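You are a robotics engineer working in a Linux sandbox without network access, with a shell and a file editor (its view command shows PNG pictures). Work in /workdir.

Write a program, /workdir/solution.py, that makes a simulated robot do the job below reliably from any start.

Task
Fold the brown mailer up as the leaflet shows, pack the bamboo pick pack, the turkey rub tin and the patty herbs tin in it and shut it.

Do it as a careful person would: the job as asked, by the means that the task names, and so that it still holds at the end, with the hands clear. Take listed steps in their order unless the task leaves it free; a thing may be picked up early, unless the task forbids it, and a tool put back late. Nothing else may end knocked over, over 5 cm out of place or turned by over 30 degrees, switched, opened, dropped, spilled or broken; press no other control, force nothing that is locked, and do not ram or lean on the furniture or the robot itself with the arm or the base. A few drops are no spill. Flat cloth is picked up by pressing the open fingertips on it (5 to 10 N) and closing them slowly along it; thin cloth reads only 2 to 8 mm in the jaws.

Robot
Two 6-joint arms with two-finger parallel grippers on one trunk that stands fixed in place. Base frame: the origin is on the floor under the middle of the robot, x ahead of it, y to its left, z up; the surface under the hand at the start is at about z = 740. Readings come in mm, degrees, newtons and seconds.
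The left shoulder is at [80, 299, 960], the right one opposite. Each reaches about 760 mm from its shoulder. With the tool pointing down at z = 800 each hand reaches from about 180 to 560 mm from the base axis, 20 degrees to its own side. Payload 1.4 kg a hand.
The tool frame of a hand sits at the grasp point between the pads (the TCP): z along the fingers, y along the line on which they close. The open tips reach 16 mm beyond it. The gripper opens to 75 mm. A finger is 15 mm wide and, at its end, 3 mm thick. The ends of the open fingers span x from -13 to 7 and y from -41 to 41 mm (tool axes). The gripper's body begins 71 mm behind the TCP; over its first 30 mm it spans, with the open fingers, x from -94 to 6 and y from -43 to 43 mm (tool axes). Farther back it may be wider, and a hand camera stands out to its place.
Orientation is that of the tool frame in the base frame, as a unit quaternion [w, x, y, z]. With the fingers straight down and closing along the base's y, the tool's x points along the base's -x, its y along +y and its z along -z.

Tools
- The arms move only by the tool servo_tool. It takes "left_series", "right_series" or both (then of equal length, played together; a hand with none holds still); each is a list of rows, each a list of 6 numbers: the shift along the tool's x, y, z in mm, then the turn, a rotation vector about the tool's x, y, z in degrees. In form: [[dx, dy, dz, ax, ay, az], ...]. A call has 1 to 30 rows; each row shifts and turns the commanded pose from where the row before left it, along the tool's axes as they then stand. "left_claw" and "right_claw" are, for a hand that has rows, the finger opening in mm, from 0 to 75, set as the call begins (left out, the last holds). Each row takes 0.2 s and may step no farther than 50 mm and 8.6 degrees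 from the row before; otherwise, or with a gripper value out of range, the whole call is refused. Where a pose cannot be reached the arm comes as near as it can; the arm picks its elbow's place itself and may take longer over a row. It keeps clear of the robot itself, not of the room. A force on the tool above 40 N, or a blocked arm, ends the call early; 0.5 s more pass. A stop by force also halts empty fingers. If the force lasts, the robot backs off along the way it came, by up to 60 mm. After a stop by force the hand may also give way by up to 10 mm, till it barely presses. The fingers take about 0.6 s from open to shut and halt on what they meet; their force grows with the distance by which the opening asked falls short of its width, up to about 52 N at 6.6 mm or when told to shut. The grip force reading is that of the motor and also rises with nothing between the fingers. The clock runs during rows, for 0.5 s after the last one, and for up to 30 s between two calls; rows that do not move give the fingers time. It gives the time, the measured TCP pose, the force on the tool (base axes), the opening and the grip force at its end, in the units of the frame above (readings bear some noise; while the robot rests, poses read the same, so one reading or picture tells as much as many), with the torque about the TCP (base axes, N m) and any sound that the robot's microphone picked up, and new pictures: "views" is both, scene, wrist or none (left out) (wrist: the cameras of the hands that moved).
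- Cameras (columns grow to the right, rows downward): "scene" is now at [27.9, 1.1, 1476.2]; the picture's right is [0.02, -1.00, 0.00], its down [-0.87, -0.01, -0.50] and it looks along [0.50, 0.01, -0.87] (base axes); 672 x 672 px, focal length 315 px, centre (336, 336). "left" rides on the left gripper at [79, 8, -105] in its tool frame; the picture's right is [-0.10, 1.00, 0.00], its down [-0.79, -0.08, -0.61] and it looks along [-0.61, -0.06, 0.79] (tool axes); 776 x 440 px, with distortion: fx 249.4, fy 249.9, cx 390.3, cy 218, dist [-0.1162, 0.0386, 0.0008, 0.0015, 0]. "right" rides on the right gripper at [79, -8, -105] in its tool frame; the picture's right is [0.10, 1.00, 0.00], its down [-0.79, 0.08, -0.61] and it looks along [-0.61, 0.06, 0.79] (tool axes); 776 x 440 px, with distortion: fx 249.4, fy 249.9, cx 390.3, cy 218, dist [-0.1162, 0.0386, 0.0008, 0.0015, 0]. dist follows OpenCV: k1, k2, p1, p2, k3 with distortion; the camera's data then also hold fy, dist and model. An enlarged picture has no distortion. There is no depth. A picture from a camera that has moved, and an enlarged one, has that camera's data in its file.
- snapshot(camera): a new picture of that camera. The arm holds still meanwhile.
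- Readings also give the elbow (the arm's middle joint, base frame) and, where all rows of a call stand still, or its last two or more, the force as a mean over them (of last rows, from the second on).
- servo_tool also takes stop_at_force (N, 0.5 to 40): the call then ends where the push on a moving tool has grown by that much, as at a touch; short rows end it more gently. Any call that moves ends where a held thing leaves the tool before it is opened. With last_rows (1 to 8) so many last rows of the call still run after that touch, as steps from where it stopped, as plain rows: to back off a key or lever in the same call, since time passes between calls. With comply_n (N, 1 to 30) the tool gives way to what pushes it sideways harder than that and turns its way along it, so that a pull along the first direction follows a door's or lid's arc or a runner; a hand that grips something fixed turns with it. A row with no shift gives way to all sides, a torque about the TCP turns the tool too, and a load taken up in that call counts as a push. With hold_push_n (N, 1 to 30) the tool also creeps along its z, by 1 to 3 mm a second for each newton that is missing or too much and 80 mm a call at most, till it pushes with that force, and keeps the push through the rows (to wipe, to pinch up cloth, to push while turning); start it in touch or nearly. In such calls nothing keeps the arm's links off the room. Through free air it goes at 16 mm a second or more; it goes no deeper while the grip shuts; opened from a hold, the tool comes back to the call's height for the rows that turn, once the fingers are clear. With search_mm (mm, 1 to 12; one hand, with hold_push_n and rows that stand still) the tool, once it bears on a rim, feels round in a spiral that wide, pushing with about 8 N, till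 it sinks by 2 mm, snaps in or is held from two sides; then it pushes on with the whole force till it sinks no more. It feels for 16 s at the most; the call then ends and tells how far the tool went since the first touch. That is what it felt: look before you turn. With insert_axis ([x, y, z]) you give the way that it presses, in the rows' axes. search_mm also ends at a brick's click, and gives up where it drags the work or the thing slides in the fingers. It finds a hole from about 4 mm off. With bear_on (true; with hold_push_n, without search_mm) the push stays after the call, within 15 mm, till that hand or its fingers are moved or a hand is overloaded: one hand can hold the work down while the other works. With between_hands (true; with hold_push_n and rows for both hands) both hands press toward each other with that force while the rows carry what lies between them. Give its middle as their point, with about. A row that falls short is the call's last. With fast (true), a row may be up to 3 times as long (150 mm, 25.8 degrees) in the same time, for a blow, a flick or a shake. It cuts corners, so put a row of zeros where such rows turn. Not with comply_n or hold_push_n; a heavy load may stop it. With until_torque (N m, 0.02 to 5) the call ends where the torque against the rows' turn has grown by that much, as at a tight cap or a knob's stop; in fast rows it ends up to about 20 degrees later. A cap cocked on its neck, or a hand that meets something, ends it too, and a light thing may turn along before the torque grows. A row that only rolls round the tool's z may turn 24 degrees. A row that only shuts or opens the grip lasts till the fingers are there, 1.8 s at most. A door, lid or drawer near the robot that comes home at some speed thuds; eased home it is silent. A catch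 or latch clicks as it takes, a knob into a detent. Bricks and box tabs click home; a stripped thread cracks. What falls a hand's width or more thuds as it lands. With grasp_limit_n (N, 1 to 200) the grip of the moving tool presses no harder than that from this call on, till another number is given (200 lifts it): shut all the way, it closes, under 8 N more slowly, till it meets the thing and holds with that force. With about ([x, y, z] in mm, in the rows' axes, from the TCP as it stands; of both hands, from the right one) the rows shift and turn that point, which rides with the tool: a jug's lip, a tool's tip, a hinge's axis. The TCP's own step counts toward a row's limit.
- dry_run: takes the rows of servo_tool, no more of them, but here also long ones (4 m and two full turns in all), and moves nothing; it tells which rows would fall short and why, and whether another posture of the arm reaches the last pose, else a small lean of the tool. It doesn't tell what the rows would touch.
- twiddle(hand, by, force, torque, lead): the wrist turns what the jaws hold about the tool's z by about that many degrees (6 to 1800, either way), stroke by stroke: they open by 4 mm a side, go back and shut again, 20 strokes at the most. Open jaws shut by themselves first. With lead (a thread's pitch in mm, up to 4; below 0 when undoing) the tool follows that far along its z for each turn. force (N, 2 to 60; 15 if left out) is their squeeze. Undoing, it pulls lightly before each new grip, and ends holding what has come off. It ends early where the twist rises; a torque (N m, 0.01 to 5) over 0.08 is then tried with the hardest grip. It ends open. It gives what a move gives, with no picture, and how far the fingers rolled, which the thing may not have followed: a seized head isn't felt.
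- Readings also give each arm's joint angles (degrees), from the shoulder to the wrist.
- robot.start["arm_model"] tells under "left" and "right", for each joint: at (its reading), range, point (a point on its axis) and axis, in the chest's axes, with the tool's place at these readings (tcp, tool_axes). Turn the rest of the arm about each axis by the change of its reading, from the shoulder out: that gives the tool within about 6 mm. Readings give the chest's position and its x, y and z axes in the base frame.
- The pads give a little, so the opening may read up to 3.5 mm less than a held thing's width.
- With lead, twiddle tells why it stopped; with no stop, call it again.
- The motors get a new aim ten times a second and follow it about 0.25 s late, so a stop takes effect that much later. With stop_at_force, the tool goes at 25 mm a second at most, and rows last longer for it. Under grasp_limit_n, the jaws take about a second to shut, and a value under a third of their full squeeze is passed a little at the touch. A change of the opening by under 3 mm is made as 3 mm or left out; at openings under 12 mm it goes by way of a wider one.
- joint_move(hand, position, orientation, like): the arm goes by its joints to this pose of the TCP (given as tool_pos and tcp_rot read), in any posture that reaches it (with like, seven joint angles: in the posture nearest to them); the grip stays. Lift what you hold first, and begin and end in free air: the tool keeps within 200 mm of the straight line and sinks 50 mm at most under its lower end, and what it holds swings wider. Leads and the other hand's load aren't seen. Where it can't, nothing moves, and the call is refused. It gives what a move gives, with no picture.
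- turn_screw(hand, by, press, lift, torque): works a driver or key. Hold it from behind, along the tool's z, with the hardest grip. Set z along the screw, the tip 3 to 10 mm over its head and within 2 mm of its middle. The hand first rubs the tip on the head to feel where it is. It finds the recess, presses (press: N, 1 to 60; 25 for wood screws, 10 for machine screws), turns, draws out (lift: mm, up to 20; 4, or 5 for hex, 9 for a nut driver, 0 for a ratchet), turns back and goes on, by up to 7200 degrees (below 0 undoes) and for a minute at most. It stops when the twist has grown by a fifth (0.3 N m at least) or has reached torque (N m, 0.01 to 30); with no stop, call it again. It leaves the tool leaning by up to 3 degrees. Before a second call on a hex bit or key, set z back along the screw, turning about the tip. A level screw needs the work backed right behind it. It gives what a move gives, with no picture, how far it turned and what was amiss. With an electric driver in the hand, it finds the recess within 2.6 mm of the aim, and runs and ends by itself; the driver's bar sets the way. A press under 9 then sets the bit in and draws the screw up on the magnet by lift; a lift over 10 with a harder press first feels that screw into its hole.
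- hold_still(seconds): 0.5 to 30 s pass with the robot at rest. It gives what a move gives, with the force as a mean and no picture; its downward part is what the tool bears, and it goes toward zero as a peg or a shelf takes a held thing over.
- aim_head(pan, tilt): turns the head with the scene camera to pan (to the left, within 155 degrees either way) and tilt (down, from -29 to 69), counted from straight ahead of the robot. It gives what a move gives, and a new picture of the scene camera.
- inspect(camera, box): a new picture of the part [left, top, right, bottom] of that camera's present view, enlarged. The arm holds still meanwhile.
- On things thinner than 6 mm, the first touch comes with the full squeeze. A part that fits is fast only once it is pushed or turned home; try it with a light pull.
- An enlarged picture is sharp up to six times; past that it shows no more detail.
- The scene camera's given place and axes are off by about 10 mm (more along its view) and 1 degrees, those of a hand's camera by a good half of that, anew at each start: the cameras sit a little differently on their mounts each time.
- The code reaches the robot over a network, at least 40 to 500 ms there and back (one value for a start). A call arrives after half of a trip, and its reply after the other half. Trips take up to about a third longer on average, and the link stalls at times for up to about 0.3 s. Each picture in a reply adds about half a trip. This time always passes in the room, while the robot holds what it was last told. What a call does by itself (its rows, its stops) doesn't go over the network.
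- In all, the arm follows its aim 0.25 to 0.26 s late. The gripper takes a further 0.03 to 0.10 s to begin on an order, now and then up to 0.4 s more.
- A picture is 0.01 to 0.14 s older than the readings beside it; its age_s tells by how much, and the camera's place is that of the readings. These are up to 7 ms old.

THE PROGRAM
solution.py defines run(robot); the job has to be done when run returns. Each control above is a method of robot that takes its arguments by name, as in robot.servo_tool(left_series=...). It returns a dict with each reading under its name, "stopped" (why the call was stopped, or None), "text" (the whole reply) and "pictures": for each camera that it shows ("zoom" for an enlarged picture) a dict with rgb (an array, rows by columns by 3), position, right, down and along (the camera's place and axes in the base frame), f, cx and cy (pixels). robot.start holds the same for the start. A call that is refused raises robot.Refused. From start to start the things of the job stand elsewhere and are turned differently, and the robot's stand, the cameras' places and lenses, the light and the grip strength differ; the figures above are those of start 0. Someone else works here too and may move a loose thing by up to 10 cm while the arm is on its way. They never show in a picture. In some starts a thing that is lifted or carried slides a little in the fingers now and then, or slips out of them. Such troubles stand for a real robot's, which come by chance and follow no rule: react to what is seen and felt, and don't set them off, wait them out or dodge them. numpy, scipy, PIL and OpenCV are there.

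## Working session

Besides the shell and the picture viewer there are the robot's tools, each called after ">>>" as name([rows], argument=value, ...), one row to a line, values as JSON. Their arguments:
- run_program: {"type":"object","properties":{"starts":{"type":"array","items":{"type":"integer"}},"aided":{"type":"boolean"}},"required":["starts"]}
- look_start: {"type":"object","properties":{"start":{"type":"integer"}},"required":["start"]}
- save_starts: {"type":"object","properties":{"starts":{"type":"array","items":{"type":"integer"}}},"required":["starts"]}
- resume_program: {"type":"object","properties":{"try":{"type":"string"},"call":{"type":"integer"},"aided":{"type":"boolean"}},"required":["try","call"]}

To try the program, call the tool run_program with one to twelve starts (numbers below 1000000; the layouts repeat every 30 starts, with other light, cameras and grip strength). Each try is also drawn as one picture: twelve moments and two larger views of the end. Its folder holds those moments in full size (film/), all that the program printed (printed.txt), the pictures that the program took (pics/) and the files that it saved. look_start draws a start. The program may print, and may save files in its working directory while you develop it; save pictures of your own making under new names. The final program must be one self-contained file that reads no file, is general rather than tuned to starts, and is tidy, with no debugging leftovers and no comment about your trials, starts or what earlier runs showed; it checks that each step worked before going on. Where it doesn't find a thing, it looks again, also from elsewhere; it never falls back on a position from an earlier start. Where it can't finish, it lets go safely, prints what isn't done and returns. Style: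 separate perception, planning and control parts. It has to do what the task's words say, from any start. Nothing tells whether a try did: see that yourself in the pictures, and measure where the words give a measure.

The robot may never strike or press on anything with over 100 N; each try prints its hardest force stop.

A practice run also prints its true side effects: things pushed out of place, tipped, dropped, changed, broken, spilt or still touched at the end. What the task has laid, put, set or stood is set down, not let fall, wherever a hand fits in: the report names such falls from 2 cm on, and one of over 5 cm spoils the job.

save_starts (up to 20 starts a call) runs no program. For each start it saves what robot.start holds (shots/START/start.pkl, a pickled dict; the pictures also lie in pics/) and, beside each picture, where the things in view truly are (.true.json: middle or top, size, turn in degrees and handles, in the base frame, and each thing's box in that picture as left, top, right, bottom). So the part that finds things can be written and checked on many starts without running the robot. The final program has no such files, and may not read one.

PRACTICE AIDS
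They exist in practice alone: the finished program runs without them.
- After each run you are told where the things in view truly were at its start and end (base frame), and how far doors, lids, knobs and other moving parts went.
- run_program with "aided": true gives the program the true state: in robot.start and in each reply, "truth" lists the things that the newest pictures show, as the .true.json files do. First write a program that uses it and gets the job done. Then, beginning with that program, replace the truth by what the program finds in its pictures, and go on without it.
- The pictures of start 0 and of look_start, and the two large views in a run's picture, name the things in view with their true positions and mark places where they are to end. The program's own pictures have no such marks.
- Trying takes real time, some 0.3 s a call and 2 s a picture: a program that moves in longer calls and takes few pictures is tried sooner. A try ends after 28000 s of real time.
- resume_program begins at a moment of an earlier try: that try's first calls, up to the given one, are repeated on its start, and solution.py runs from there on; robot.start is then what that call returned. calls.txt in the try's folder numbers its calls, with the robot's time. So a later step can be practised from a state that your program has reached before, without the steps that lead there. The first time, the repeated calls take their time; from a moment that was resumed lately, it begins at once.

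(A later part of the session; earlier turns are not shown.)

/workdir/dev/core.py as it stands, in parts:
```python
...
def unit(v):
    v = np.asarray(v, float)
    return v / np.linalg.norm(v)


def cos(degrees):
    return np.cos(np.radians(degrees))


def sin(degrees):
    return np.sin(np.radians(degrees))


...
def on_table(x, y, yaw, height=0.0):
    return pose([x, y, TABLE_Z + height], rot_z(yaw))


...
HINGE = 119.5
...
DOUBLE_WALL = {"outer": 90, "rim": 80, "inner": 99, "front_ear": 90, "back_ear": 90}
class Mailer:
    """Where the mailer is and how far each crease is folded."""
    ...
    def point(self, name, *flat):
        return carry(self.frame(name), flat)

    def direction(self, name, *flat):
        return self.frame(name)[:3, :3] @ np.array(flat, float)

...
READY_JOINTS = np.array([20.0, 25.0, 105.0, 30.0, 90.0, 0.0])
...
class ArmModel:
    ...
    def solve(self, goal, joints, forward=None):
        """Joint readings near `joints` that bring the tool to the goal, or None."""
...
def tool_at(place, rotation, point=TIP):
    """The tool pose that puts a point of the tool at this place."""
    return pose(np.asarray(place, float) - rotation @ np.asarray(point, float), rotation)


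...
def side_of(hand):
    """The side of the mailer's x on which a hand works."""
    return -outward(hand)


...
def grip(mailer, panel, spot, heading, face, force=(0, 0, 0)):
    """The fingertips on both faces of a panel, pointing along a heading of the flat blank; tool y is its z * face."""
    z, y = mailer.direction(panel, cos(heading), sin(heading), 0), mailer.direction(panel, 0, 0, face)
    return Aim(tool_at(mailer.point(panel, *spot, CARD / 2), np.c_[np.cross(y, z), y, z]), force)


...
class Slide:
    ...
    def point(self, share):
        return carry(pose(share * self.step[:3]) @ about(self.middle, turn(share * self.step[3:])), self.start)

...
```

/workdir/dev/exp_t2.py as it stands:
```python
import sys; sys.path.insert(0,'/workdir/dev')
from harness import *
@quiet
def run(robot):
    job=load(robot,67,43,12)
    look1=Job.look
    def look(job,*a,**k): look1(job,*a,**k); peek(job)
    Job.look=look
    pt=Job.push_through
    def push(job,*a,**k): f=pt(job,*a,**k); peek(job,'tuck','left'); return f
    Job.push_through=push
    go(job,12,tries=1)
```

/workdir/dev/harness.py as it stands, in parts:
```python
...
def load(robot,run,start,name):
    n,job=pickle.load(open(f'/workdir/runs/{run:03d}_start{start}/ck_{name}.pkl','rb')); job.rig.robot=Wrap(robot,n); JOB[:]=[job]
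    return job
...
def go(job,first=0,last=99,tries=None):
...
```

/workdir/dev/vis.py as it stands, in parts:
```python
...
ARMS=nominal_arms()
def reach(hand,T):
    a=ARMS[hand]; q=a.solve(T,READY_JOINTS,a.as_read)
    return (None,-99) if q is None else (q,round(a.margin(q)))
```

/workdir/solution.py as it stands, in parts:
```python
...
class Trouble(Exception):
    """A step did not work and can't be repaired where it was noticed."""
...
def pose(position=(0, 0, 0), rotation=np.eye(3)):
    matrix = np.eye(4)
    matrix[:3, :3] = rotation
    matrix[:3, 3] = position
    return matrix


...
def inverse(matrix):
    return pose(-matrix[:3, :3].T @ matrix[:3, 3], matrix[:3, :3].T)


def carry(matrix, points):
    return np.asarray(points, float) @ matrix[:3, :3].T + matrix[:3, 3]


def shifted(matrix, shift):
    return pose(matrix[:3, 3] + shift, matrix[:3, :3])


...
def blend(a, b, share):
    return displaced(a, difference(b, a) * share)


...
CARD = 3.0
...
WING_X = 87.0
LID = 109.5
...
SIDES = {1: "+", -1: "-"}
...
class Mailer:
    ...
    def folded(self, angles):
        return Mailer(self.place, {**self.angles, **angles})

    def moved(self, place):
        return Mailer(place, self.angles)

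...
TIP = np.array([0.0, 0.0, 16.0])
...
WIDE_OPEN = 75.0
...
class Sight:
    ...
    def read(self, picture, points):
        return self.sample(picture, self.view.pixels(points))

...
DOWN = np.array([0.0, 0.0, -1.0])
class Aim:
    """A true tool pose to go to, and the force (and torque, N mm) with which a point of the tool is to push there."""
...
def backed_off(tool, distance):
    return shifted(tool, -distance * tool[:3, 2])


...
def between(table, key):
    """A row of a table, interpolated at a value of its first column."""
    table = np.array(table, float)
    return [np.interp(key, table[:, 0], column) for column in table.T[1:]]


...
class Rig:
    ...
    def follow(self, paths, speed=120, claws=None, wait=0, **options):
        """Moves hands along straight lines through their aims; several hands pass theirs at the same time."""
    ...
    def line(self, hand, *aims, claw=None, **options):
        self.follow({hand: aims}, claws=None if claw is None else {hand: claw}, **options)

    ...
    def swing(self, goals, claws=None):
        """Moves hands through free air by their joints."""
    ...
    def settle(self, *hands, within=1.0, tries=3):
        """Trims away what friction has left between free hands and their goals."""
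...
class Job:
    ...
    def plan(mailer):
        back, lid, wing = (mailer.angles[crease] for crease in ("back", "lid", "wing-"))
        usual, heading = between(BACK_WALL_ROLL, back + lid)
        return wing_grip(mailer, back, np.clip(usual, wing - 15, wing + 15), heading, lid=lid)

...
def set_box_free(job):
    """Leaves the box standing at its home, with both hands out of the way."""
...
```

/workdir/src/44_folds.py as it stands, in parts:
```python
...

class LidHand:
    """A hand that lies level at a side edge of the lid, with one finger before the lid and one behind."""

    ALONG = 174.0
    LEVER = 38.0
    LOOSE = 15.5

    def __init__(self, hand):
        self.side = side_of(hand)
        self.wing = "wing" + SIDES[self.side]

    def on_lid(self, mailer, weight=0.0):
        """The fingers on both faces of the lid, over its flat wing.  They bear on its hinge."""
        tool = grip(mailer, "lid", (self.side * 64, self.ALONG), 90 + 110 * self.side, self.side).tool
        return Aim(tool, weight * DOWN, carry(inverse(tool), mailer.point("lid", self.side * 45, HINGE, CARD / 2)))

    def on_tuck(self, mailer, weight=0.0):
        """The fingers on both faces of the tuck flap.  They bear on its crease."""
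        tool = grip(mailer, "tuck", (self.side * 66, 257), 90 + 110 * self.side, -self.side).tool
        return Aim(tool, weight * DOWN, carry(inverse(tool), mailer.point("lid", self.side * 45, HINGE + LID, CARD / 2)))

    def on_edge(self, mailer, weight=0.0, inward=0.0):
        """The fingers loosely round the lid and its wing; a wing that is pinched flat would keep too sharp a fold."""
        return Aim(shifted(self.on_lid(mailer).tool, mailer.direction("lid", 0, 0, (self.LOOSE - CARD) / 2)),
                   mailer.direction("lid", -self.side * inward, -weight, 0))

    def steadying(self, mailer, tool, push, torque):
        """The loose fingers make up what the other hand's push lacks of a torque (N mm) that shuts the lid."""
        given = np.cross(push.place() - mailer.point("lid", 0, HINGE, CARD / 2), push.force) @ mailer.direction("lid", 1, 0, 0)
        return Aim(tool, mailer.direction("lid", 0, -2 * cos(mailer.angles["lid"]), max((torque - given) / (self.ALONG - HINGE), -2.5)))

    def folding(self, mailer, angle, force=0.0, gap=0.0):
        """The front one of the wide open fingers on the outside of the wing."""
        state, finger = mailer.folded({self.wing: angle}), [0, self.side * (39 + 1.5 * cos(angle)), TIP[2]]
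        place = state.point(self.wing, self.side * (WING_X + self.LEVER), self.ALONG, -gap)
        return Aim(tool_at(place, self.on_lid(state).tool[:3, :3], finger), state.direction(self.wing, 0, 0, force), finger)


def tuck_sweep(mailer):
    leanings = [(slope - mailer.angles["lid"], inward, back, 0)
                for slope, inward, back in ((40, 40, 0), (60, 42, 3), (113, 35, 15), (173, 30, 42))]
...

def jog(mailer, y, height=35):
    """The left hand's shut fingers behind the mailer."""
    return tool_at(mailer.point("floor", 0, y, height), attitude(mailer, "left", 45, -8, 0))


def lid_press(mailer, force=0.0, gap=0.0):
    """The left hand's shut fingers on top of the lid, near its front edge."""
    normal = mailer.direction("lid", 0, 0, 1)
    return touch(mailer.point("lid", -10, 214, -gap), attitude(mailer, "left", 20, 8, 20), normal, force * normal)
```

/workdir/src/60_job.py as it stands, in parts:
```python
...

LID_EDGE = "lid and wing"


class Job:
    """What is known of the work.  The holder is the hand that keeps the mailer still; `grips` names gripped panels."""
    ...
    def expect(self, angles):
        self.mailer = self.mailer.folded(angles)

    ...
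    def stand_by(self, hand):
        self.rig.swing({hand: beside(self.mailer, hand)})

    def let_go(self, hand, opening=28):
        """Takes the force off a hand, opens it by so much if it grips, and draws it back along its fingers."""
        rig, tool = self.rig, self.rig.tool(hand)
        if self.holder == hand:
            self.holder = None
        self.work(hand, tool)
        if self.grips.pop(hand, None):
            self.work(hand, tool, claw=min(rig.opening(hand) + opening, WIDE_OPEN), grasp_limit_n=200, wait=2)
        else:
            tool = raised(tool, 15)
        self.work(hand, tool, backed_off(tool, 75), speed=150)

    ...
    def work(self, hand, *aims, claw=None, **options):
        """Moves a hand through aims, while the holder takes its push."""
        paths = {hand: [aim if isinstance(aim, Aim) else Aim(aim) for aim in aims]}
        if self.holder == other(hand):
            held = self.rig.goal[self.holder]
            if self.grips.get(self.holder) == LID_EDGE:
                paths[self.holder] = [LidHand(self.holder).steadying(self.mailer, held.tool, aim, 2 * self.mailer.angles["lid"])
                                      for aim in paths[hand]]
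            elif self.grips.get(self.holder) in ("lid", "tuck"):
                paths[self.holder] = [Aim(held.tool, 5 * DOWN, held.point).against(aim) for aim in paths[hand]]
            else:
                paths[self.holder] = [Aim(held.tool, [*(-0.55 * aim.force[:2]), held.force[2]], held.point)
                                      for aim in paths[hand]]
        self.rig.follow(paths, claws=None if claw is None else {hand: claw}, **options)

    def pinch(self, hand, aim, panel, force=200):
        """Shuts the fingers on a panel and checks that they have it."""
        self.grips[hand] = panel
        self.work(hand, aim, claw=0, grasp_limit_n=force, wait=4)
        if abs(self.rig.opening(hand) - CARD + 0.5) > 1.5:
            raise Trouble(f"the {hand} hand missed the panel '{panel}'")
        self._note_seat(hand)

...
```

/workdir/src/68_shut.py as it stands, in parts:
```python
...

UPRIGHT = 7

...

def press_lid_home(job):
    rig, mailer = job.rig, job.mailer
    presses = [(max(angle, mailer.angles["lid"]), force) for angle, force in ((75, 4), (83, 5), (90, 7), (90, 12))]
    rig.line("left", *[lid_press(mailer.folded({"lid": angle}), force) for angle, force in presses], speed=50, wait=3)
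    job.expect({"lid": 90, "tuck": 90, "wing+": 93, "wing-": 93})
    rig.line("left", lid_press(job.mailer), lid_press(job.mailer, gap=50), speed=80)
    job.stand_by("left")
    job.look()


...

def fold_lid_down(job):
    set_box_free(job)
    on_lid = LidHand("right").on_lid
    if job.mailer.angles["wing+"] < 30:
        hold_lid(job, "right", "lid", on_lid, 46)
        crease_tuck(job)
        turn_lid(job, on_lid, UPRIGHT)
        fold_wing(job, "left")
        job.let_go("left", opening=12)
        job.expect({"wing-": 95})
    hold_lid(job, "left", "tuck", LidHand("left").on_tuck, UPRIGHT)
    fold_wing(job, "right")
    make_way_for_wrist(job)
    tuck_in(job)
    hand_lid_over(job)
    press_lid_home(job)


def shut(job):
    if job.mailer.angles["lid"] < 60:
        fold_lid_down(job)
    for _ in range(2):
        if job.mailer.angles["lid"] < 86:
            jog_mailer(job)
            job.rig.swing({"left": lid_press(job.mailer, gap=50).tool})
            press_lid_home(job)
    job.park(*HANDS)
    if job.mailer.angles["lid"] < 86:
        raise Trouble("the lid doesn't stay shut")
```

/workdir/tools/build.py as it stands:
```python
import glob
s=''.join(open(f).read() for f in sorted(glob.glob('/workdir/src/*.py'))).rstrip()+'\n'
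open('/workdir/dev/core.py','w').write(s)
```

```bash
cd /workdir
cat > /tmp/scan5.py <<'E'
import sys; sys.path.insert(0,'/workdir/dev')
from vis import *
BOX={'back':90,'front':90,**{k+s:v for k,v in DOUBLE_WALL.items() for s in '+-'}}
arm=ARMS['left']; print(arm.limits.T, arm.points[0])
def mj(hand,T):
    q,mg=reach(hand,T)
    if q is None: return '  -- '
    a=ARMS[hand]; j=int(np.minimum(q-a.limits[:,0],a.limits[:,1]-q).argmin())+1
    return f'{mg:3d}J{j}'
for x,yaw in ((430,-90),(470,-90),(400,-90),(430,-110),(430,-70)):
 for face in (1,-1):
  for slant in (0,20,45):
    o=''
    for tuck in (0,30,60,75,90,105,120):
        m=Mailer(on_table(x,0,yaw),{**BOX,'lid':0,'tuck':tuck,'wing-':93})
        o+=' '+mj('left',grip(m,'tuck',(-66,257),90-(90+slant),face).tool)
    print(x,yaw,face,'s',slant,o)
E
python3 /tmp/scan5.py
```

```text
[[-148.  -88.    2.  -88.    2. -118.]
 [ 173.  118.  175.   88.  178.  118.]] [ 60.1 300.  919.1]
430 -90 1 s 0  -62J6 -32J6  -2J6   5J5   5J5   5J5   5J5
430 -90 1 s 20   10J6  14J6  20J6  24J6   7J4  -8J4 -21J4
430 -90 1 s 45   14J6  15J6  20J6  20J4  -5J4 -26J4 -41J4
430 -90 -1 s 0    5J5   6J5   6J5   6J5   3J4   0J4  -2J6
430 -90 -1 s 20   20J5  26J5  31J5  15J4  -6J4 -23J4 -35J4
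430 -90 -1 s 45   29J4  51J6  32J3  18J4 -12J4 -35J4 -48J4
470 -90 1 s 0  -73J3 -32J6  -2J6   4J5   4J5   4J5   4J5
470 -90 1 s 20   11J6  15J6  21J6  24J6  14J4  -1J4 -14J4
470 -90 1 s 45   15J6  16J6  21J6  24J6   2J4 -18J4 -33J4
470 -90 -1 s 0    4J5   5J5   5J5   5J5   5J5   5J5  -2J6
470 -90 -1 s 20   20J5  25J5  29J5  21J4   1J4 -16J4 -28J4
470 -90 -1 s 45   19J4  49J6  41J3  23J4  -5J4 -27J4 -40J4
400 -90 1 s 0  -62J6 -32J6  -2J6   5J5   5J5   5J5   5J5
400 -90 1 s 20    9J6  13J6  20J6  19J4   2J4 -13J4 -26J4
400 -90 1 s 45   13J6  14J6  20J6  16J4 -11J4 -33J4 -47J4
400 -90 -1 s 0    5J5   6J5   7J5   3J4  -2J4  -5J4  -7J4
400 -90 -1 s 20   21J5  27J5  28J3  11J4 -12J4 -30J4 -42J4
400 -90 -1 s 45   34J4  52J6  26J3  15J4 -18J4 -42J4 -54J4
430 -110 1 s 0    --    --    --    --    --    --    -- 
430 -110 1 s 20    --   15J5   9J5   7J5   6J5 -15J4 -37J4
430 -110 1 s 45    --   39J5  35J5  33J6   9J4 -17J4 -35J4
430 -110 -1 s 0    --  -13J5 -14J5 -14J5 -14J5 -14J5 -64J4
430 -110 -1 s 20    --    2J6   5J6   9J5   7J4 -29J4 -50J4
430 -110 -1 s 45    --   27J6  27J6  27J6  -4J4 -29J4 -45J4
430 -70 1 s 0  -62J6 -32J6  -2J6   2J4   3J4   4J4   4J4
430 -70 1 s 20  -29J6 -11J6   8J6   4J4  -8J4 -19J4 -28J4
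430 -70 1 s 45  -13J6  -6J6   8J6   9J4 -17J4 -38J4 -51J4
430 -70 -1 s 0   17J4  11J4   0J4  -6J4 -11J4 -15J4 -18J4
430 -70 -1 s 20   35J5  35J3  21J3   2J4 -17J4 -32J4 -42J4
430 -70 -1 s 45   55J4  50J3  28J3  18J4 -13J4 -37J4 -51J4
```

```bash
cd /workdir && cat > /tmp/scan6.py <<'E'
import sys; sys.path.insert(0,'/workdir/dev')
from vis import *
BOX={'back':90,'front':90,**{k+s:v for k,v in DOUBLE_WALL.items() for s in '+-'},'wing-':92,'wing+':92}
def mj(hand,T):
    q,mg=reach(hand,T)
    if q is None: return '  -- '
    a=ARMS[hand]; j=int(np.minimum(q-a.limits[:,0],a.limits[:,1]-q).argmin())+1
    return f'{mg:3d}J{j}'
def fork(m,hand,lean,x=25,a=42,b=42,flip=False):
    side=side_of(hand); p=m.point('tuck',side*x,229+a,0); r=m.point('lid',side*x,229-b,0)
    y=unit(r-p); w=np.linalg.norm(r-p); ex=m.direction('floor',1,0,0); down=np.cross(y,ex)
    z=cos(lean)*down-side*sin(lean)*ex; y=y*side*(1 if flip else -1)
    return tool_at((p+r)/2,np.c_[np.cross(y,z),y,z],[0,0,15]),w
if __name__=='__main__':
  print('tuck grip, slant 0/4: (lid,tuck)')
  S=((0,0),(0,60),(0,90),(0,108),(15,95),(30,80),(45,65))
  print(S)
  for x,y,yaw in ((430,0,-90),(450,0,-90),(470,0,-90),(470,-30,-90),(490,0,-90),(470,0,-86),(490,-30,-90)):
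    for slant in (0,4):
        print(x,y,yaw,'s',slant,' '.join(mj('left',grip(Mailer(on_table(x,y,yaw),{**BOX,'lid':l,'tuck':t}),'tuck',(-66,257),-slant,-1).tool) for l,t in S))
  S=((3,58),(15,60),(15,95),(25,60),(30,80),(30,110),(45,65),(45,110),(66,112))
  print('fork',S)
  for x in (430,470):
   for flip in (False,True):
    for lean in (0,20,35,50,65,80):
        o=''
        for l,t in S:
            T,w=fork(Mailer(on_table(x,0,-90),{**BOX,'lid':l,'tuck':t}),'right',lean,flip=flip); o+=' '+mj('right',T)
        print(x,'cam',(T[:3,0]@[0,-1,0])>0,lean,o)
E
python3 /tmp/scan6.py; grep -n "def set_box_free" -A22 src/66_pack.py src/64_fold.py | head -40
```

```text
tuck grip, slant 0/4: (lid,tuck)
((0, 0), (0, 60), (0, 90), (0, 108), (15, 95), (30, 80), (45, 65))
430 0 -90 s 0   5J5   6J5   3J4   0J4  -6J4 -14J4 -22J4
430 0 -90 s 4   6J5  11J5   1J4  -9J4 -16J4 -24J4 -31J4
450 0 -90 s 0   5J5   6J5   6J5   4J4  -2J4  -9J4 -17J4
450 0 -90 s 4   6J5  10J5   5J4  -6J4 -12J4 -19J4 -27J4
470 0 -90 s 0   4J5   5J5   5J5   5J5   1J4  -5J4 -13J4
470 0 -90 s 4   6J5  10J5   8J4  -2J4  -9J4 -15J4 -23J4
470 -30 -90 s 0   8J5   9J5  10J5   8J4   2J4  -4J4 -11J4
470 -30 -90 s 4   9J5  14J5   9J4   1J4  -6J4 -12J4 -19J4
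490 0 -90 s 0   4J5   5J5   5J5   5J5   5J4  -1J4  -9J4
490 0 -90 s 4   6J5   9J5  10J5   1J4  -5J4 -12J4 -18J4
470 0 -86 s 0   8J5  10J5   7J4   4J4  -2J4  -9J4 -16J4
470 0 -86 s 4   9J5  14J5   5J4  -3J4 -10J4 -17J4 -24J4
490 -30 -90 s 0   8J5   9J5   9J5   9J5   6J4   0J4  -7J4
490 -30 -90 s 4   9J5  13J5  13J4   4J4  -2J4  -8J4 -15J4
fork ((3, 58), (15, 60), (15, 95), (25, 60), (30, 80), (30, 110), (45, 65), (45, 110), (66, 112))
430 cam True 0    --    --    --    --    --   -2J4 -10J4  31J4  63J5
430 cam True 20    --    --    --    --   -5J4  25J4  19J4  53J4  52J3
430 cam True 35    --    --    --    --   17J4  41J4  35J4  63J6  42J3
430 cam True 50    --    --   15J4   6J4  35J4  41J5  39J5  49J5  36J3
430 cam True 65    --   13J4  20J5  18J5  23J5  28J5  26J5  33J5  34J3
430 cam True 80    5J5   7J5  11J5  10J5  13J5  16J5  15J5  19J5  17J4
430 cam False 0    --    --    --    --  -15J4  -3J6  -2J6  -7J6 -10J6
430 cam False 20    --    --  -12J4   --    4J6   2J6   2J6   0J6   0J6
430 cam False 35    --    --    8J6   0J4   5J6   4J6   3J6   3J6   5J6
430 cam False 50    --   -2J4   6J6   6J6   4J6   3J6   2J6   3J6   7J6
430 cam False 65  -52J4  -2J6  -4J6  -5J6  -6J6  -3J6  -7J6  -1J6   5J6
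430 cam False 80  -69J6 -59J6 -44J6 -52J6 -41J6 -30J6 -37J6 -21J6  -7J6
470 cam True 0    --    --    --    --    --    --    --   26J4  64J4
470 cam True 20    --    --    --    --    --   16J4   8J4  48J4  60J3
470 cam True 35    --    --    --    --    1J4  33J4  27J4  61J6  50J3
470 cam True 50    --    --    --    --   25J4  41J5  38J5  47J5  45J3
470 cam True 65    --    --   20J5  18J5  22J5  27J5  25J5  32J5  39J5
470 cam True 80    4J5   7J5  10J5   9J5  12J5  14J5  14J5  18J5  22J5
470 cam False 0    --    --    --    --    --    0J6  -2J4  -4J6  -6J6
470 cam False 20    --    --    --    --   -1J4   4J6   4J6   3J6   3J6
470 cam False 35    --    --   -8J4   --    7J6   6J6   6J6   5J6   7J6
470 cam False 50    --  -25J4   8J6 -38J4   6J6   6J6   4J6   6J6   9J6
470 cam False 65  -21J4 -39J3  -1J6  -1J6  -3J6  -1J6  -3J6   1J6   7J6
470 cam False 80  -61J6 -53J6 -40J6 -47J6 -37J6 -27J6 -33J6 -18J6  -5J6
src/66_pack.py:8:def set_box_free(job):
src/66_pack.py-9-    """Leaves the box standing at its home, with both hands out of the way."""
src/66_pack.py-10-    if job.holder is None:
src/66_pack.py-11-        job.park(*HANDS)
src/66_pack.py-12-        job.look()
src/66_pack.py-13-        if apart(job.mailer.place, job.layout.at()) < 35:
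src/66_pack.py-14-            return
src/66_pack.py-15-        hold_front_wall(job, hand_for(job.mailer.place))
src/66_pack.py-16-    job.rig.line(job.holder, wall_grip(job.mailer.folded({"front": 88}), job.holder))
src/66_pack.py-17-    job.let_go(job.holder)
src/66_pack.py-18-    job.park(*HANDS)
src/66_pack.py-19-    job.look()
src/66_pack.py-20-
src/66_pack.py-21-
src/66_pack.py-22-def pick_up(job, item):
src/66_pack.py-23-    """Takes an item off the table.  Gives the hand that has it, and the pose in which it took it."""
src/66_pack.py-24-    rig = job.rig
src/66_pack.py-25-    job.find_items([item])
src/66_pack.py-26-    for _ in range(6):
src/66_pack.py-27-        if not job.layout.is_handy(item, job.places):
src/66_pack.py-28-            stow(job, item, job.mailer.point("floor", 0, 0, 0))
src/66_pack.py-29-            continue
src/66_pack.py-30-        hand = hand_for(job.places[item])
```

```bash
cd /workdir && cp -r src old/src_t2 && cp old/src_v1/44_folds.py src/44_folds.py && python3 - <<'E'
import re
p='src/44_folds.py'; s=open(p).read()
a=s.index('class LidHand:'); b=s.index('def jog(')
s=s[:a]+'''class LidHand:
    """A hand that lies level at a side edge of the lid, with one finger before the lid and one behind."""

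    ALONG = 174.0
    LEVER = 38.0
    LOOSE = 15.5

    def __init__(self, hand):
        self.side = side_of(hand)
        self.wing = "wing" + SIDES[self.side]

    def on_lid(self, mailer, weight=0.0):
        """The fingers on both faces of the lid, over its flat wing.  They bear on its hinge."""
        tool = grip(mailer, "lid", (self.side * 64, self.ALONG), 90 + 110 * self.side, self.side).tool
        return Aim(tool, weight * DOWN, carry(inverse(tool), mailer.point("lid", self.side * 45, HINGE, CARD / 2)))

    def on_tuck(self, mailer, weight=0.0, torque=0.0):
        """The fingers on both faces of the tuck flap.  They bear on its crease, and may fold it with a torque (N mm)."""
        tool = grip(mailer, "tuck", (self.side * 65, 263), 90 + 90 * self.side, self.side).tool
        return Aim(tool, mailer.direction("lid", 0, -weight, -0.45 * torque / LID),
                   carry(inverse(tool), mailer.point("lid", self.side * 30, HINGE + LID, CARD / 2)),
                   mailer.direction("lid", torque, 0, 0))

    def on_edge(self, mailer, inward=0.0):
        """The fingers loosely round the lid and its wing; a wing that is pinched flat would keep too sharp a fold."""
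        return Aim(shifted(self.on_lid(mailer).tool, mailer.direction("lid", 0, 0, (self.LOOSE - CARD) / 2)),
                   mailer.direction("lid", -self.side * inward, 0, 0))

    def folding(self, mailer, angle, force=0.0, gap=0.0):
        """The front one of the wide open fingers on the outside of the wing."""
        state, finger = mailer.folded({self.wing: angle}), [0, self.side * (39 + 1.5 * cos(angle)), TIP[2]]
        place = state.point(self.wing, self.side * (WING_X + self.LEVER), self.ALONG, -gap)
        return Aim(tool_at(place, self.on_lid(state).tool[:3, :3], finger), state.direction(self.wing, 0, 0, force), finger)


class Fork:
    """The right hand's open fingers astride the crease between lid and tuck flap.  Their opening sets its fold."""

    REACH = 42.0
    EDGE = np.array([6.0, 0.0, TIP[2]])

    def __init__(self, mailer):
        self.mailer = mailer
        self.front = mailer.point("tuck", 25, HINGE + LID + self.REACH, 0)
        self.rear = mailer.point("lid", 25, HINGE + LID - self.REACH, 0)
        self.middle = (self.front + self.rear) / 2
        self.opening = np.linalg.norm(self.rear - self.front)

    def aim(self, force=0.0, gap=0.0):
        across, crease = unit(self.front - self.rear), self.mailer.direction("lid", 1, 0, 0)
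        into, lean = np.cross(crease, across), between([(10, 68), (66, 52)], self.mailer.angles["lid"])[0]
        along = cos(lean) * into - sin(lean) * crease
        return Aim(tool_at(self.middle - gap * into, np.c_[np.cross(across, along), across, along], self.EDGE),
                   force * DOWN, self.EDGE)

    def shutting(self):
        """Bears straight down, so that the mailer doesn't slide, and as hard as the lid's crease asks."""
        lever = (self.mailer.point("lid", 0, HINGE, CARD / 2) - self.middle) @ self.mailer.direction("floor", 0, 1, 0)
        return self.aim(280 / max(lever, 45))


'''+s[b:]
open(p,'w').write(s)

p='src/60_job.py'; s=open(p).read()
s=s.replace('LID_EDGE = "lid and wing"\n\n\n','')
a=s.index('            if self.grips.get(self.holder) == LID_EDGE:'); b=s.index('            elif self.grips.get(self.holder) in ("lid", "tuck"):')
s=s[:a]+s[b:].replace('            elif self.grips','            if self.grips',1)
open(p,'w').write(s)

p='src/68_shut.py'; s=open(p).read()
a=s.index('UPRIGHT = 7'); b=s.index('def press_lid_home')
s=s[:a]+'''UPRIGHT = 5
SHUTTING_PLACE = on_table(468, -25, -90)


def hold_lid(job, hand, panel, plan):
    """Makes a hand the holder, by the lid or its tuck flap; the other hand lets go."""
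    rig, former = job.rig, job.holder

    def open_grip():
        mailer = job.mailer
        return pose(plan(mailer).tool[:3, 3], plan(mailer.folded({"lid": max(mailer.angles["lid"], -6)})).tool[:3, :3])

    job.stand_by(hand)
    rig.swing({hand: backed_off(open_grip(), 90)}, claws={hand: 50 if panel == "lid" else 36})
    rig.settle(hand, within=2)
    job.look()
    job.work(hand, open_grip(), speed=90)
    job.pinch(hand, plan(job.mailer), panel)
    job.work(hand, plan(job.mailer, 5))
    job.holder = hand
    if former:
        job.let_go(former)


def stand_lid_up(job, place, weight):
    """The right hand turns the lid upright, and draws the mailer to a place."""
    mailer = job.mailer
    states = [mailer.moved(blend(mailer.place, place, share)).folded({"lid": (1 - share) * mailer.angles["lid"] + share * UPRIGHT})
              for share in np.linspace(0, 1, 4)]
    job.rig.line("right", *[LidHand("right").on_lid(state, weight) for state in states], LidHand("right").on_lid(states[-1], 5), speed=60)
    job.mailer = states[-1]
    job.look()


def fold_wing(job, hand):
    """Rolls a wing toward the lid with one finger, and closes the fingers loosely on both."""
    rig, fingers, mailer = job.rig, LidHand(hand), job.mailer
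    start = mailer.angles[fingers.wing]
    ready = fingers.folding(mailer, start, gap=22)
    rig.swing({hand: backed_off(ready.tool, 40)}, claws={hand: WIDE_OPEN})
    job.work(hand, ready, fingers.folding(mailer, start, gap=6), speed=90)
    job.work(hand, *[fingers.folding(mailer, angle, 3.3 * min((angle - start) / 15, 1))
                     for angle in np.linspace(start, 130, 11)[1:]], speed=80)
    job.work(hand, fingers.on_edge(mailer, inward=2), claw=45, speed=40, wait=1)
    job.grips[hand] = "lid and wing"
    job.work(hand, fingers.on_edge(mailer, inward=2), claw=fingers.LOOSE, wait=3)
    job.let_go(hand, opening=12)
    job.expect({fingers.wing: 92})
    job.stand_by(hand)
    job.look()
    if job.mailer.angles[fingers.wing] < 80:
        raise Trouble(f"the {hand} wing doesn't stay folded")


def roll_tuck(job):
    """The left hand rolls the tuck flap forward till it is square to the lid."""
    mailer, fingers = job.mailer, LidHand("left")
    start = mailer.angles["tuck"]
    states = [mailer.folded({"lid": UPRIGHT + 3, "tuck": angle}) for angle in np.linspace(start, 92, 8)[1:]]
    job.rig.line("left", *[fingers.on_tuck(state, 6, 250) for state in states], fingers.on_tuck(states[-1], 5, 100), speed=50)
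    job.mailer = states[-1]


def fork_tuck(job):
    """The right hand takes over, with its fingers astride the lid and the tuck flap."""
    rig = job.rig
    rig.swing({"right": backed_off(Fork(job.mailer).aim(gap=25).tool, 40)}, claws={"right": WIDE_OPEN})
    rig.settle("right", within=2)
    job.look()
    fork = Fork(job.mailer)
    rig.line("right", fork.aim(gap=20), fork.aim(gap=6), claw=fork.opening, speed=70)
    rig.settle("right", within=1.5)
    job.grips["right"] = "lid and tuck"
    job.work("right", fork.aim(), fork.aim(3.5), speed=40)
    job.holder = "right"
    job.let_go("left", opening=8)
    job.stand_by("left")


def lower_lid(job, lid, tuck):
    mailer = job.mailer
    states = [mailer.folded({"lid": angle, "tuck": tuck}) for angle in np.linspace(mailer.angles["lid"], lid, 4)[1:]]
    job.rig.line("right", *[Fork(state).shutting() for state in states], claw=Fork(states[-1]).opening, speed=50)
    job.mailer = states[-1]


def tuck_in(job):
    """The right hand folds the tuck flap under the lid, and lowers it behind the front wall."""
    for lid, tuck in ((14, 98), (20, 104), (26, 110), (45, 116)):
        lower_lid(job, lid, tuck)
    job.look()
    lower_lid(job, 67, 116)


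def hand_lid_over(job):
    """The left hand comes on top of the lid, and the right one lets go of it."""
    rig = job.rig
    rig.swing({"left": lid_press(job.mailer, gap=45).tool}, claws={"left": 0})
    rig.follow({"left": [lid_press(job.mailer, gap=8), lid_press(job.mailer), lid_press(job.mailer, 2)],
                "right": [rig.goal["right"], rig.goal["right"], Fork(job.mailer).aim(1)]}, speed=60)
    job.holder = None
    job.let_go("right", opening=4)
    job.stand_by("right")
    job.expect({"tuck": 100})
    job.look()


'''+s[b:]
a=s.index('def fold_lid_down'); b=s.index('def shut(')
s=s[:a]+'''def fold_lid_down(job):
    set_box_free(job)
    hold_lid(job, "right", "lid", LidHand("right").on_lid)
    stand_lid_up(job, SHUTTING_PLACE, 0)
    fold_wing(job, "left")
    hold_lid(job, "left", "tuck", LidHand("left").on_tuck)
    fold_wing(job, "right")
    roll_tuck(job)
    fork_tuck(job)
    tuck_in(job)
    hand_lid_over(job)
    press_lid_home(job)


'''+s[b:]
open(p,'w').write(s)
E
sed -i 's/touch(mailer.point("lid", -10, 214, -gap), attitude(mailer, "left", 20, 8, 20)/touch(mailer.point("lid", -25, 214, -gap), attitude(mailer, "left", 25, 8, 20)/' src/44_folds.py
python3 tools/build.py; cat tools/mock.py | head -70; cp dev/exp_t2.py solution.py
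```

```text
"""Runs the steps against a perfect kinematic robot without pictures. usage: mock.py layout first last ; env CHECK=1 for clearances"""
import sys,os,pickle,glob,json,traceback; sys.path.insert(0,'/workdir/dev'); os.chdir('/tmp'); open('log.txt','w')
import harness, core
from core import *
np.set_printoptions(precision=0,suppress=True); del print
FRONTS=[170,225,295,315,250,175,210,195,180,245,205,305,215,235,355,205,190,275,315,250,295,210,200,195,245,325,225,300,245,205]
class Mock:
    Refused=Exception; start=None
    def bind(s,job): s.job=job; s.rig=job.rig; s.T=dict(job.rig.sent); s.q={h:job.rig.read_joints(h) for h in HANDS}; s.w={h:job.rig.opening(h) for h in HANDS}; s.t=0
    def reply(s):
        r=dict(stopped=None,text='',time=s.t,pictures={})
        for h in HANDS:
            x,y,z,w=Rotation.from_matrix(s.T[h][:3,:3]).as_quat(); q=s.q[h]
            r.update({h+'_tool_pos':s.T[h][:3,3],h+'_tcp_rot':[w,x,y,z],h+'_joint angles':[q[0],q[1],0,*q[2:]],h+'_grip_width':s.w[h],h+'_ft_force':[0,0,0],h+'_finger_force':0})
        return r
    def servo_tool(s,**k):
        for h in HANDS:
            for row in k.get(h+'_series',[]): assert np.linalg.norm(row[:3])<=50 and np.linalg.norm(row[3:])<=8.6,row
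            s.w[h]=k.get(h+'_claw',s.w[h]); g=s.job.grips.get(h)
            if g and k.get(h+'_claw')==0: s.w[h]=next((i.width for i in ITEMS if i.name==g),3)
        for h in HANDS:
            if k.get(h+'_series'): s.q[h]=s.rig.joints[h]; s.T[h]=s.rig.arms[h].as_read(s.q[h])
        s.t+=.7+.2*max(len(k.get(h+'_series',[])) for h in HANDS)
        r=s.reply()
        if k.get('grasp_limit_n')==5: r['heard']='click, click'
        return r
    def hold_still(s,**k): return s.reply()
    def snapshot(s,camera,box=None):
        p=dict(rgb=np.zeros((8,8,3),np.uint8),position=[0,0,1500],right=[0,-1,0],down=[-1,0,0],along=[0,0,-1],f=300,cx=4,cy=4); r=s.reply(); r['pictures']={camera:p,'zoom':p}; return r
    inspect=snapshot
class FakeTable:
    def __init__(s,front): s.front=front
    def room(s,p): p=np.atleast_2d(p); return np.maximum(np.minimum(np.hypot(np.maximum(s.front+455-p[:,0],0),np.maximum(np.abs(p[:,1])-230,0)),520-np.abs(p[:,1])),0)
m=Mock(); harness.MOCK=True
if os.environ.get('CHECK'): exec(open('/workdir/tools/mock_check.py').read())
def one(s,first,last):
    m.start=pickle.load(open(f'/workdir/shots/{s}/start.pkl','rb')); job=harness.new_job(m); m.bind(job); tr={}
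    for f in glob.glob(f'/workdir/shots/{s}/pics/*.true.json'): tr.update({t['name']:t for t in json.load(open(f))['things']})
    P=lambda n:on_table(*tr[n]['centre'][:2],tr[n]['yaw'])
    job.mailer=job.seen=Mailer(P('brown mailer')); job.places={i:P(i.name) for i in ITEMS}; packed=set(); out=[]
    Job.find_blank=Job.find_items=lambda *a:None; core.item_in_view=lambda *a:0; core.Table=lambda *a:FakeTable(FRONTS[s]); Rig.look_over=lambda r:None
    seq={i:[None,pose([i.berth[0]+15*i.round,-22*i.round,0])] for i in ITEMS}; core.place_inside=lambda job,i:seq[i].pop(0) if seq[i] else pose([*i.berth,0])
    Calibration.add_round=lambda c,p,sc,v:(c.places.append([*p[:2,3],yaw_of(p)]),out.append(f'cal{len(v)}'),9)[2]
    def slide(job,sl,**k):
        slide0(job,sl,**k); x=list(sl.values())[0]
        if len(sl)==2: job.mailer=Mailer(pose(x.step[:3])@about(x.middle,turn(x.step[3:]))@job.mailer.place); p=job.mailer.place; out.append(f'B{p[:2,3]}{yaw_of(p):.0f}')
        else: out.append(f'i{x.point(1)[:2]}')
    Job.slide=slide
    core.print=lambda t:out.append(t)
    harness.go(job,first,last,tries=1); sys.stdout.write(' '.join(map(str,(s,round(m.t),'s',job.rig.robot.n,'calls',*out)))+'\n')
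slide0=Job.slide
for s in (range(30) if sys.argv[1]=='all' else map(int,sys.argv[1].split(','))): one(s,int(sys.argv[2]),int(sys.argv[3]))
```

```bash
cd /workdir && cat tools/mock_check.py | head -40; CHECK=1 CL=5 python3 tools/mock.py 13 1 12 2>&1 | grep -E "hold_lid|stand_lid|fold_wing|roll_tuck|fork|lower_lid|hand_lid|press_lid|calls|Error|error" | cut -c1-260
```

```text
# clearance checks along mocked moves; CL=limit (mm), DRAW=call,call,.. -> /tmp/a.png
import vis
LIM=float(os.environ.get('CL',6)); DRAW=[int(v) for v in os.environ.get('DRAW','').split(',') if v]; IMS=[]
LAST=[None]; frame0=Mailer.frame; aim0=Aim.__init__
def frame(s,n): LAST[0]=s; return frame0(s,n)
def aim_init(s,*a,**k): aim0(s,*a,**k); s.state=LAST[0]
Mailer.frame=frame; Aim.__init__=aim_init
follow0=Rig.follow; swing0=Rig.swing
def where():
    return '>'.join(f'{f.name}:{f.lineno}' for f in traceback.extract_stack() if ('solution' in f.filename or f.filename.endswith('core.py') or 'steps' in f.filename) and f.name not in('work','line','carry_out','run'))[-60:]
def check(rig,samples,claws):
    keep=LAST[0]; worst={}; ws={h:(claws or {}).get(h,m.w[h]) for h in HANDS}; q=dict(rig.joints); gap=1e9; marg=99
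    for tools,state in samples:
        for h,T in tools.items():
            r=rig.arms[h].solve(T,q[h]); q[h]=q[h] if r is None else r; marg=min(marg,rig.arms[h].margin(q[h]))
            for k,v in vis.clear(T,ws[h],state,h,LIM,tipz=-3).items():
                if h==m.job.holder and k in('floor','table') or k==m.job.grips.get(h): continue
                if '@' not in k and v[0]<worst.get((h[0],k),(99,))[0]: worst[h[0],k]=v[:2]
            P=carry(T,vis.hand_cloud(ws[h],h)[0]); d=np.hypot(np.maximum(P[:,0]-135,0),np.maximum(np.abs(P[:,2]-880)-15,0)).min()
            if d<25 and d<worst.get((h[0],'plate'),(99,))[0]: worst[h[0],'plate']=(round(d),'')
        gap=min(gap,vis.hands_gap(rig.arms,q,ws))
    txt=' '.join(f'{h}:{k}={v[0]:.0f}{v[1]}' for (h,k),v in worst.items())+(f' GAP={gap:.0f}' if gap<25 else '')+(f' JOINT={marg:.0f}{[q[h].round().tolist() for h in tools]}' if marg<8 else '')
    if txt or os.environ.get('ALL'): print(rig.robot.n+1,where(),txt)
    if rig.robot.n+1 in DRAW:
        tools,state=samples[-1]; IMS.append(vis.draw(state,[(rig.arms[h].truly(q[h]),ws[h],h) for h in HANDS])); cv2.imwrite('/tmp/a.png',np.vstack(IMS))
    LAST[0]=keep
def mix(a,b,t): return Mailer(blend(a.place,b.place,t),{k:a.angles[k]+t*(b.angles[k]-a.angles[k]) for k in a.angles})
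def follow(rig,paths,speed=120,claws=None,**k):
    hs=[h for h in paths if h!=m.job.holder] or list(paths); h=hs[0]; prev={g:rig.goal[g].tool for g in paths}; ps=None; samples=[]
    for i in range(max(map(len,paths.values()))):
        a={g:p[min(i,len(p)-1)] for g,p in paths.items()}; st=getattr(a[h],'state',None) or m.job.mailer; T={g:getattr(x,'tool',x) for g,x in a.items()}
        if ps is not None or not isinstance(a[h],Aim): samples.append(({g:blend(prev[g],T[g],.5) for g in T},mix(ps or st,st,.5)))
        samples.append((T,st)); prev,ps=T,st
    check(rig,samples,claws); return follow0(rig,paths,speed,claws,**k)
def swing(rig,goals,claws=None):
    ends={h:rig.arms[h].solve(g,READY_JOINTS) for h,g in goals.items()}
    if all(e is not None for e in ends.values()):
        check(rig,[({h:rig.arms[h].truly(rig.joints[h]+t*(e-rig.joints[h])) for h,e in ends.items()},m.job.mailer) for t in np.linspace(.15,1,7)],claws)
    return swing0(rig,goals,claws)
Rig.follow=follow; Rig.swing=swing
231 shut:2582>fold_lid_down:2568>hold_lid:2453 r:wing+=5rail
232 shut:2582>fold_lid_down:2568>hold_lid:2454>pinch:1931 r:wing+=-2f-
233 shut:2582>fold_lid_down:2568>hold_lid:2455 r:wing+=-0f+
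234 shut:2582>fold_lid_down:2569>stand_lid_up:2466 r:wing+=-0f+
236 shut:2582>fold_lid_down:2570>fold_wing:2477 r:wing+=-0f- l:wing-=3f-
237 shut:2582>fold_lid_down:2570>fold_wing:2478 l:wing-=0f- r:wing+=-0f-
238 shut:2582>fold_lid_down:2570>fold_wing:2480 r:wing+=-0f-
239 shut:2582>fold_lid_down:2570>fold_wing:2482 l:lid=0f+ l:wing-=0f+ r:wing+=-0f-
240 shut:2582>fold_lid_down:2570>fold_wing:2483>let_go:1872 l:lid=0f+ l:wing-=0f+ r:wing+=-0f-
241 shut:2582>fold_lid_down:2570>fold_wing:2483>let_go:1874 r:wing+=-0f-
242 shut:2582>fold_lid_down:2570>fold_wing:2483>let_go:1877 r:wing+=-0f-
245 shut:2582>fold_lid_down:2571>hold_lid:2450  JOINT=-3[[-1.0, 43.0, 100.0, -52.0, -1.0, -1.0]]
13 497 s 251 calls i[ 455. -416.] i[510. 432.] B[380.   0.]-90 cal14 Trying to shut the lid: the left hand can't reach [530. 146. 948.]
```

```bash
cd /workdir && cat > /tmp/scan7.py <<'E'
import sys,glob,pickle,os; sys.path.insert(0,'/workdir/dev'); os.chdir('/tmp')
import harness
from vis import *
from builtins import print
np.set_printoptions(precision=1,suppress=True,linewidth=200)
arms=[]
for f in sorted(glob.glob('/workdir/runs/06[4-7]_*/ck_12.pkl')):
    n,job=pickle.load(open(f,'rb')); arms.append(job.rig.arms)
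    if len(sys.argv)>1: print(f[14:25],job.rig.arms['left'].errors[:6],job.rig.arms['right'].errors[:6],job.mailer.angles['lid'].round(),job.mailer.angles['tuck'].round(),job.mailer.angles['wing-'].round(),job.mailer.angles['wing+'].round())
BOX={'back':90,'front':90,**{k+s:v for k,v in DOUBLE_WALL.items() for s in '+-'}}
def worst(hand,T):
    r=[]
    for A in arms:
        a=A[hand]; q=a.solve(T,READY_JOINTS)
        if q is None: return ' --  '
        mm=np.minimum(q-a.limits[:,0],a.limits[:,1]-q); r.append((mm.min(),mm.argmin()+1))
    return '%3dJ%d'%(round(min(r)[0]),min(r)[1])
L,R=LidHand('left'),LidHand('right')
print('               Rlid  Lw0   Lw130 Lappr Lgrip Lroll Lback Rw0   Rw130 Rback fork0 forkA fork1')
for x,y,yaw in ((468,-25,-90),(468,-60,-90),(468,-90,-90),(485,-60,-90),(485,-40,-86),(500,-60,-88),(450,-90,-90)):
    m=Mailer(on_table(x,y,yaw),{**BOX,'lid':5}); t=m.folded({'lid':8,'tuck':92})
    print(x,y,yaw,' ',*[worst(h,T) for h,T in (('right',R.on_lid(m).tool),('left',backed_off(L.folding(m,10,gap=22).tool,40)),('left',L.folding(m,130).tool),
      ('left',backed_off(L.on_tuck(m).tool,60)),('left',L.on_tuck(m).tool),('left',L.on_tuck(t).tool),('left',backed_off(L.on_tuck(t).tool,40)),
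      ('right',backed_off(R.folding(m,0,gap=22).tool,40)),('right',R.folding(m,130).tool),('right',backed_off(R.on_edge(m).tool,75)),('right',Fork(t).aim().tool),('right',backed_off(Fork(t).aim(gap=25).tool,40)),('right',Fork(m.folded({'lid':67,'tuck':116})).aim().tool))])
E
python3 /tmp/scan7.py 1
```

```text
064_start31 [ 1.3 -0.1  0.5 -1.7  0.6 -0.5] [-1.3 -0.5  0.   2.4 -1.5  1.7] -13.0 -5.0 2.0 -1.0
064_start33 [-1.2 -0.  -0.   1.8  1.8  2.3] [ 2.1 -0.8  0.2 -2.6  1.3  2.9] -12.0 -3.0 1.0 0.0
064_start34 [ 1.1 -0.9 -0.1 -2.9  0.8  1.2] [-1.2 -0.4  0.8 -0.5 -1.9 -1.3] -13.0 -2.0 2.0 -0.0
064_start36 [-0.7 -0.6  0.1  3.7 -2.3 -1. ] [-0.9 -0.1  0.3  2.8 -2.3  0.4] -12.0 -4.0 1.0 -0.0
064_start37 [-0.3 -0.8  0.8  1.  -0.   1.6] [ 0.3  0.1 -0.3  0.9  0.4 -2.4] -14.0 -3.0 2.0 0.0
064_start40 [-0.6  0.6 -0.3  1.9  0.1 -2.3] [ 0.5 -0.5  0.8 -1.4 -0.5 -3. ] -12.0 -2.0 1.0 0.0
065_start31 [ 1.3 -0.1  0.5 -1.7  0.6 -0.5] [-1.3 -0.5  0.   2.4 -1.5  1.7] -13.0 -5.0 2.0 -1.0
067_start38 [-0.4 -0.4  0.8 -0.2 -1.9  2.3] [-0.3 -0.6  1.2  0.1  0.   1.1] -10.0 -2.0 1.0 0.0
067_start41 [ 0.3 -0.3 -0.1  4.1  2.3 -0.4] [ 0.3 -0.4  0.1  3.1 -1.6 -2. ] -11.0 -3.0 2.0 1.0
067_start42 [-1.   0.3 -0.3  3.4 -2.5  0.9] [ 0.6 -1.   1.2  0.1  1.   0.2] -12.0 -4.0 1.0 -0.0
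067_start43 [ 0.8 -0.5  1.1  0.1  0.9  0.2] [-0.8 -0.3  1.   2.1  0.4 -0.3] -12.0 -3.0 1.0 0.0
067_start45 [ 0.2 -0.1 -0.   2.7  0.  -0.9] [-0.2 -0.8  0.4  3.  -0.8 -2.2] -12.0 -3.0 3.0 1.0
067_start47 [ 0.1 -0.4  1.1 -0.   1.3 -0.6] [ 0.  -1.   1.  -1.1 -0.9  2.5] -11.0 -5.0 1.0 -0.0
               Rlid  Lw0   Lw130 Lappr Lgrip Lroll Lback Rw0   Rw130 Rback fork0 forkA fork1
468 -25 -90    18J5  15J5  20J5 -60J4   6J5  -1J4  -5J4  --    18J5  16J5   2J4  --    39J3
468 -60 -90    17J5  16J5  22J5   3J5  10J5   1J4  -1J4  --    17J5   7J6  --    --    36J3
468 -90 -90    16J5  17J5  25J5   6J5  14J5   3J4   0J4  --    16J5  -3J6  --    --    35J3
485 -60 -90    17J5  16J5  22J5   2J5  10J5   4J4   2J4  --    17J5   8J6  --    --    40J3
485 -40 -86    16J5  16J5  23J5   4J5  11J5   0J4  -2J4  --    16J5   2J4  --    --    42J6
500 -60 -88    16J5  17J5  23J5   4J5  11J5   5J4   3J4  --    16J5  -3J4  --    --    41J6
450 -90 -90    16J5  17J5  25J5   7J5  14J5   0J4  -3J4  --    16J5  -4J6 -16J4  --    30J3
```

```bash
cd /workdir && cat > /tmp/scan8.py <<'E'
import sys,glob,pickle,os,itertools; sys.path.insert(0,'/workdir/dev'); os.chdir('/tmp')
from vis import *
from scan6 import fork,BOX
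def mg(h,T): return reach(h,T)[1]
def tg(m,face,slant): return grip(m,'tuck',(-66,262),-slant,face).tool
res=[]
for x,y,yaw in itertools.product((410,440,470),(-40,0,40),(-102,-96,-90,-84)):
    m=Mailer(on_table(x,y,yaw),BOX)
    for lid in (-10,0,10):
        t=m.folded({'lid':lid,'tuck':92})
        f=max((mg('right',fork(t,'right',lean)[0]),lean) for lean in (55,65,75))
        if f[0]<6: continue
        best=(-99,)
        for face,slant in ((1,8),(1,14),(1,20),(-1,0),(-1,6),(-1,12)):
            a=mg('left',tg(t,face,slant))
            if a<best[0]: continue
            b=mg('left',tg(m.folded({'lid':-3}),face,slant))
            best=max(best,(min(a,b),a,b,face,slant))
        res.append((min(best[0],f[0]),x,y,yaw,lid,f,best))
for r in sorted(res,reverse=True)[:30]: print(r)
E
time python3 /tmp/scan8.py
```

```text
(13, 410, 40, -96, -10, (13, 65), (14, 14, 19, 1, 20))
(12, 440, 40, -96, -10, (13, 65), (12, 14, 12, 1, 20))
(12, 440, 0, -96, 0, (16, 65), (12, 13, 12, 1, 14))
(12, 440, -40, -96, 0, (14, 65), (12, 12, 12, 1, 20))
(12, 440, -40, -102, 0, (16, 65), (12, 12, 12, 1, 14))
(12, 440, -40, -102, -10, (12, 65), (12, 12, 12, 1, 14))
(12, 410, 0, -96, -10, (12, 65), (18, 19, 18, 1, 20))
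(12, 410, 0, -102, -10, (13, 65), (12, 14, 12, 1, 20))
(12, 410, -40, -102, -10, (12, 65), (18, 19, 18, 1, 20))
(11, 410, -40, -102, 0, (20, 55), (11, 11, 18, 1, 20))
(10, 470, 40, -90, 0, (10, 75), (12, 13, 12, 1, 14))
(9, 470, 0, -90, 0, (9, 75), (11, 11, 11, 1, 20))
(9, 440, 40, -90, 0, (14, 65), (9, 9, 12, 1, 14))
(9, 440, 40, -96, 0, (17, 65), (9, 9, 12, 1, 20))
(9, 410, 0, -96, 0, (16, 65), (9, 9, 12, 1, 14))
(9, 410, 0, -102, 0, (22, 55), (9, 9, 12, 1, 20))
(8, 470, 0, -96, -10, (8, 75), (10, 13, 10, -1, 12))
(8, 440, 40, -90, -10, (8, 75), (18, 19, 18, 1, 20))
(8, 440, 0, -96, -10, (8, 75), (18, 19, 18, 1, 20))
(8, 410, 40, -90, -10, (8, 75), (16, 16, 18, 1, 20))
(7, 470, 40, -90, -10, (7, 75), (18, 19, 18, 1, 20))
(7, 470, -40, -96, 0, (9, 75), (7, 7, 11, -1, 12))
(7, 470, -40, -96, -10, (7, 75), (11, 18, 11, -1, 12))
(7, 440, 0, -90, -10, (7, 75), (10, 20, 10, 1, 20))
(7, 440, -40, -96, -10, (7, 75), (12, 24, 12, 1, 20))
(7, 410, 40, -84, -10, (7, 75), (10, 10, 10, 1, 20))
(7, 410, 40, -96, 0, (20, 55), (7, 7, 13, 1, 14))
(7, 410, 0, -90, -10, (7, 75), (9, 15, 9, 1, 20))
(7, 410, -40, -96, 0, (16, 65), (7, 7, 10, 1, 20))
(7, 410, -40, -96, -10, (7, 75), (11, 11, 12, -1, 12))
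real	0m6.415s
user	0m6.539s
sys	0m0.056s
```

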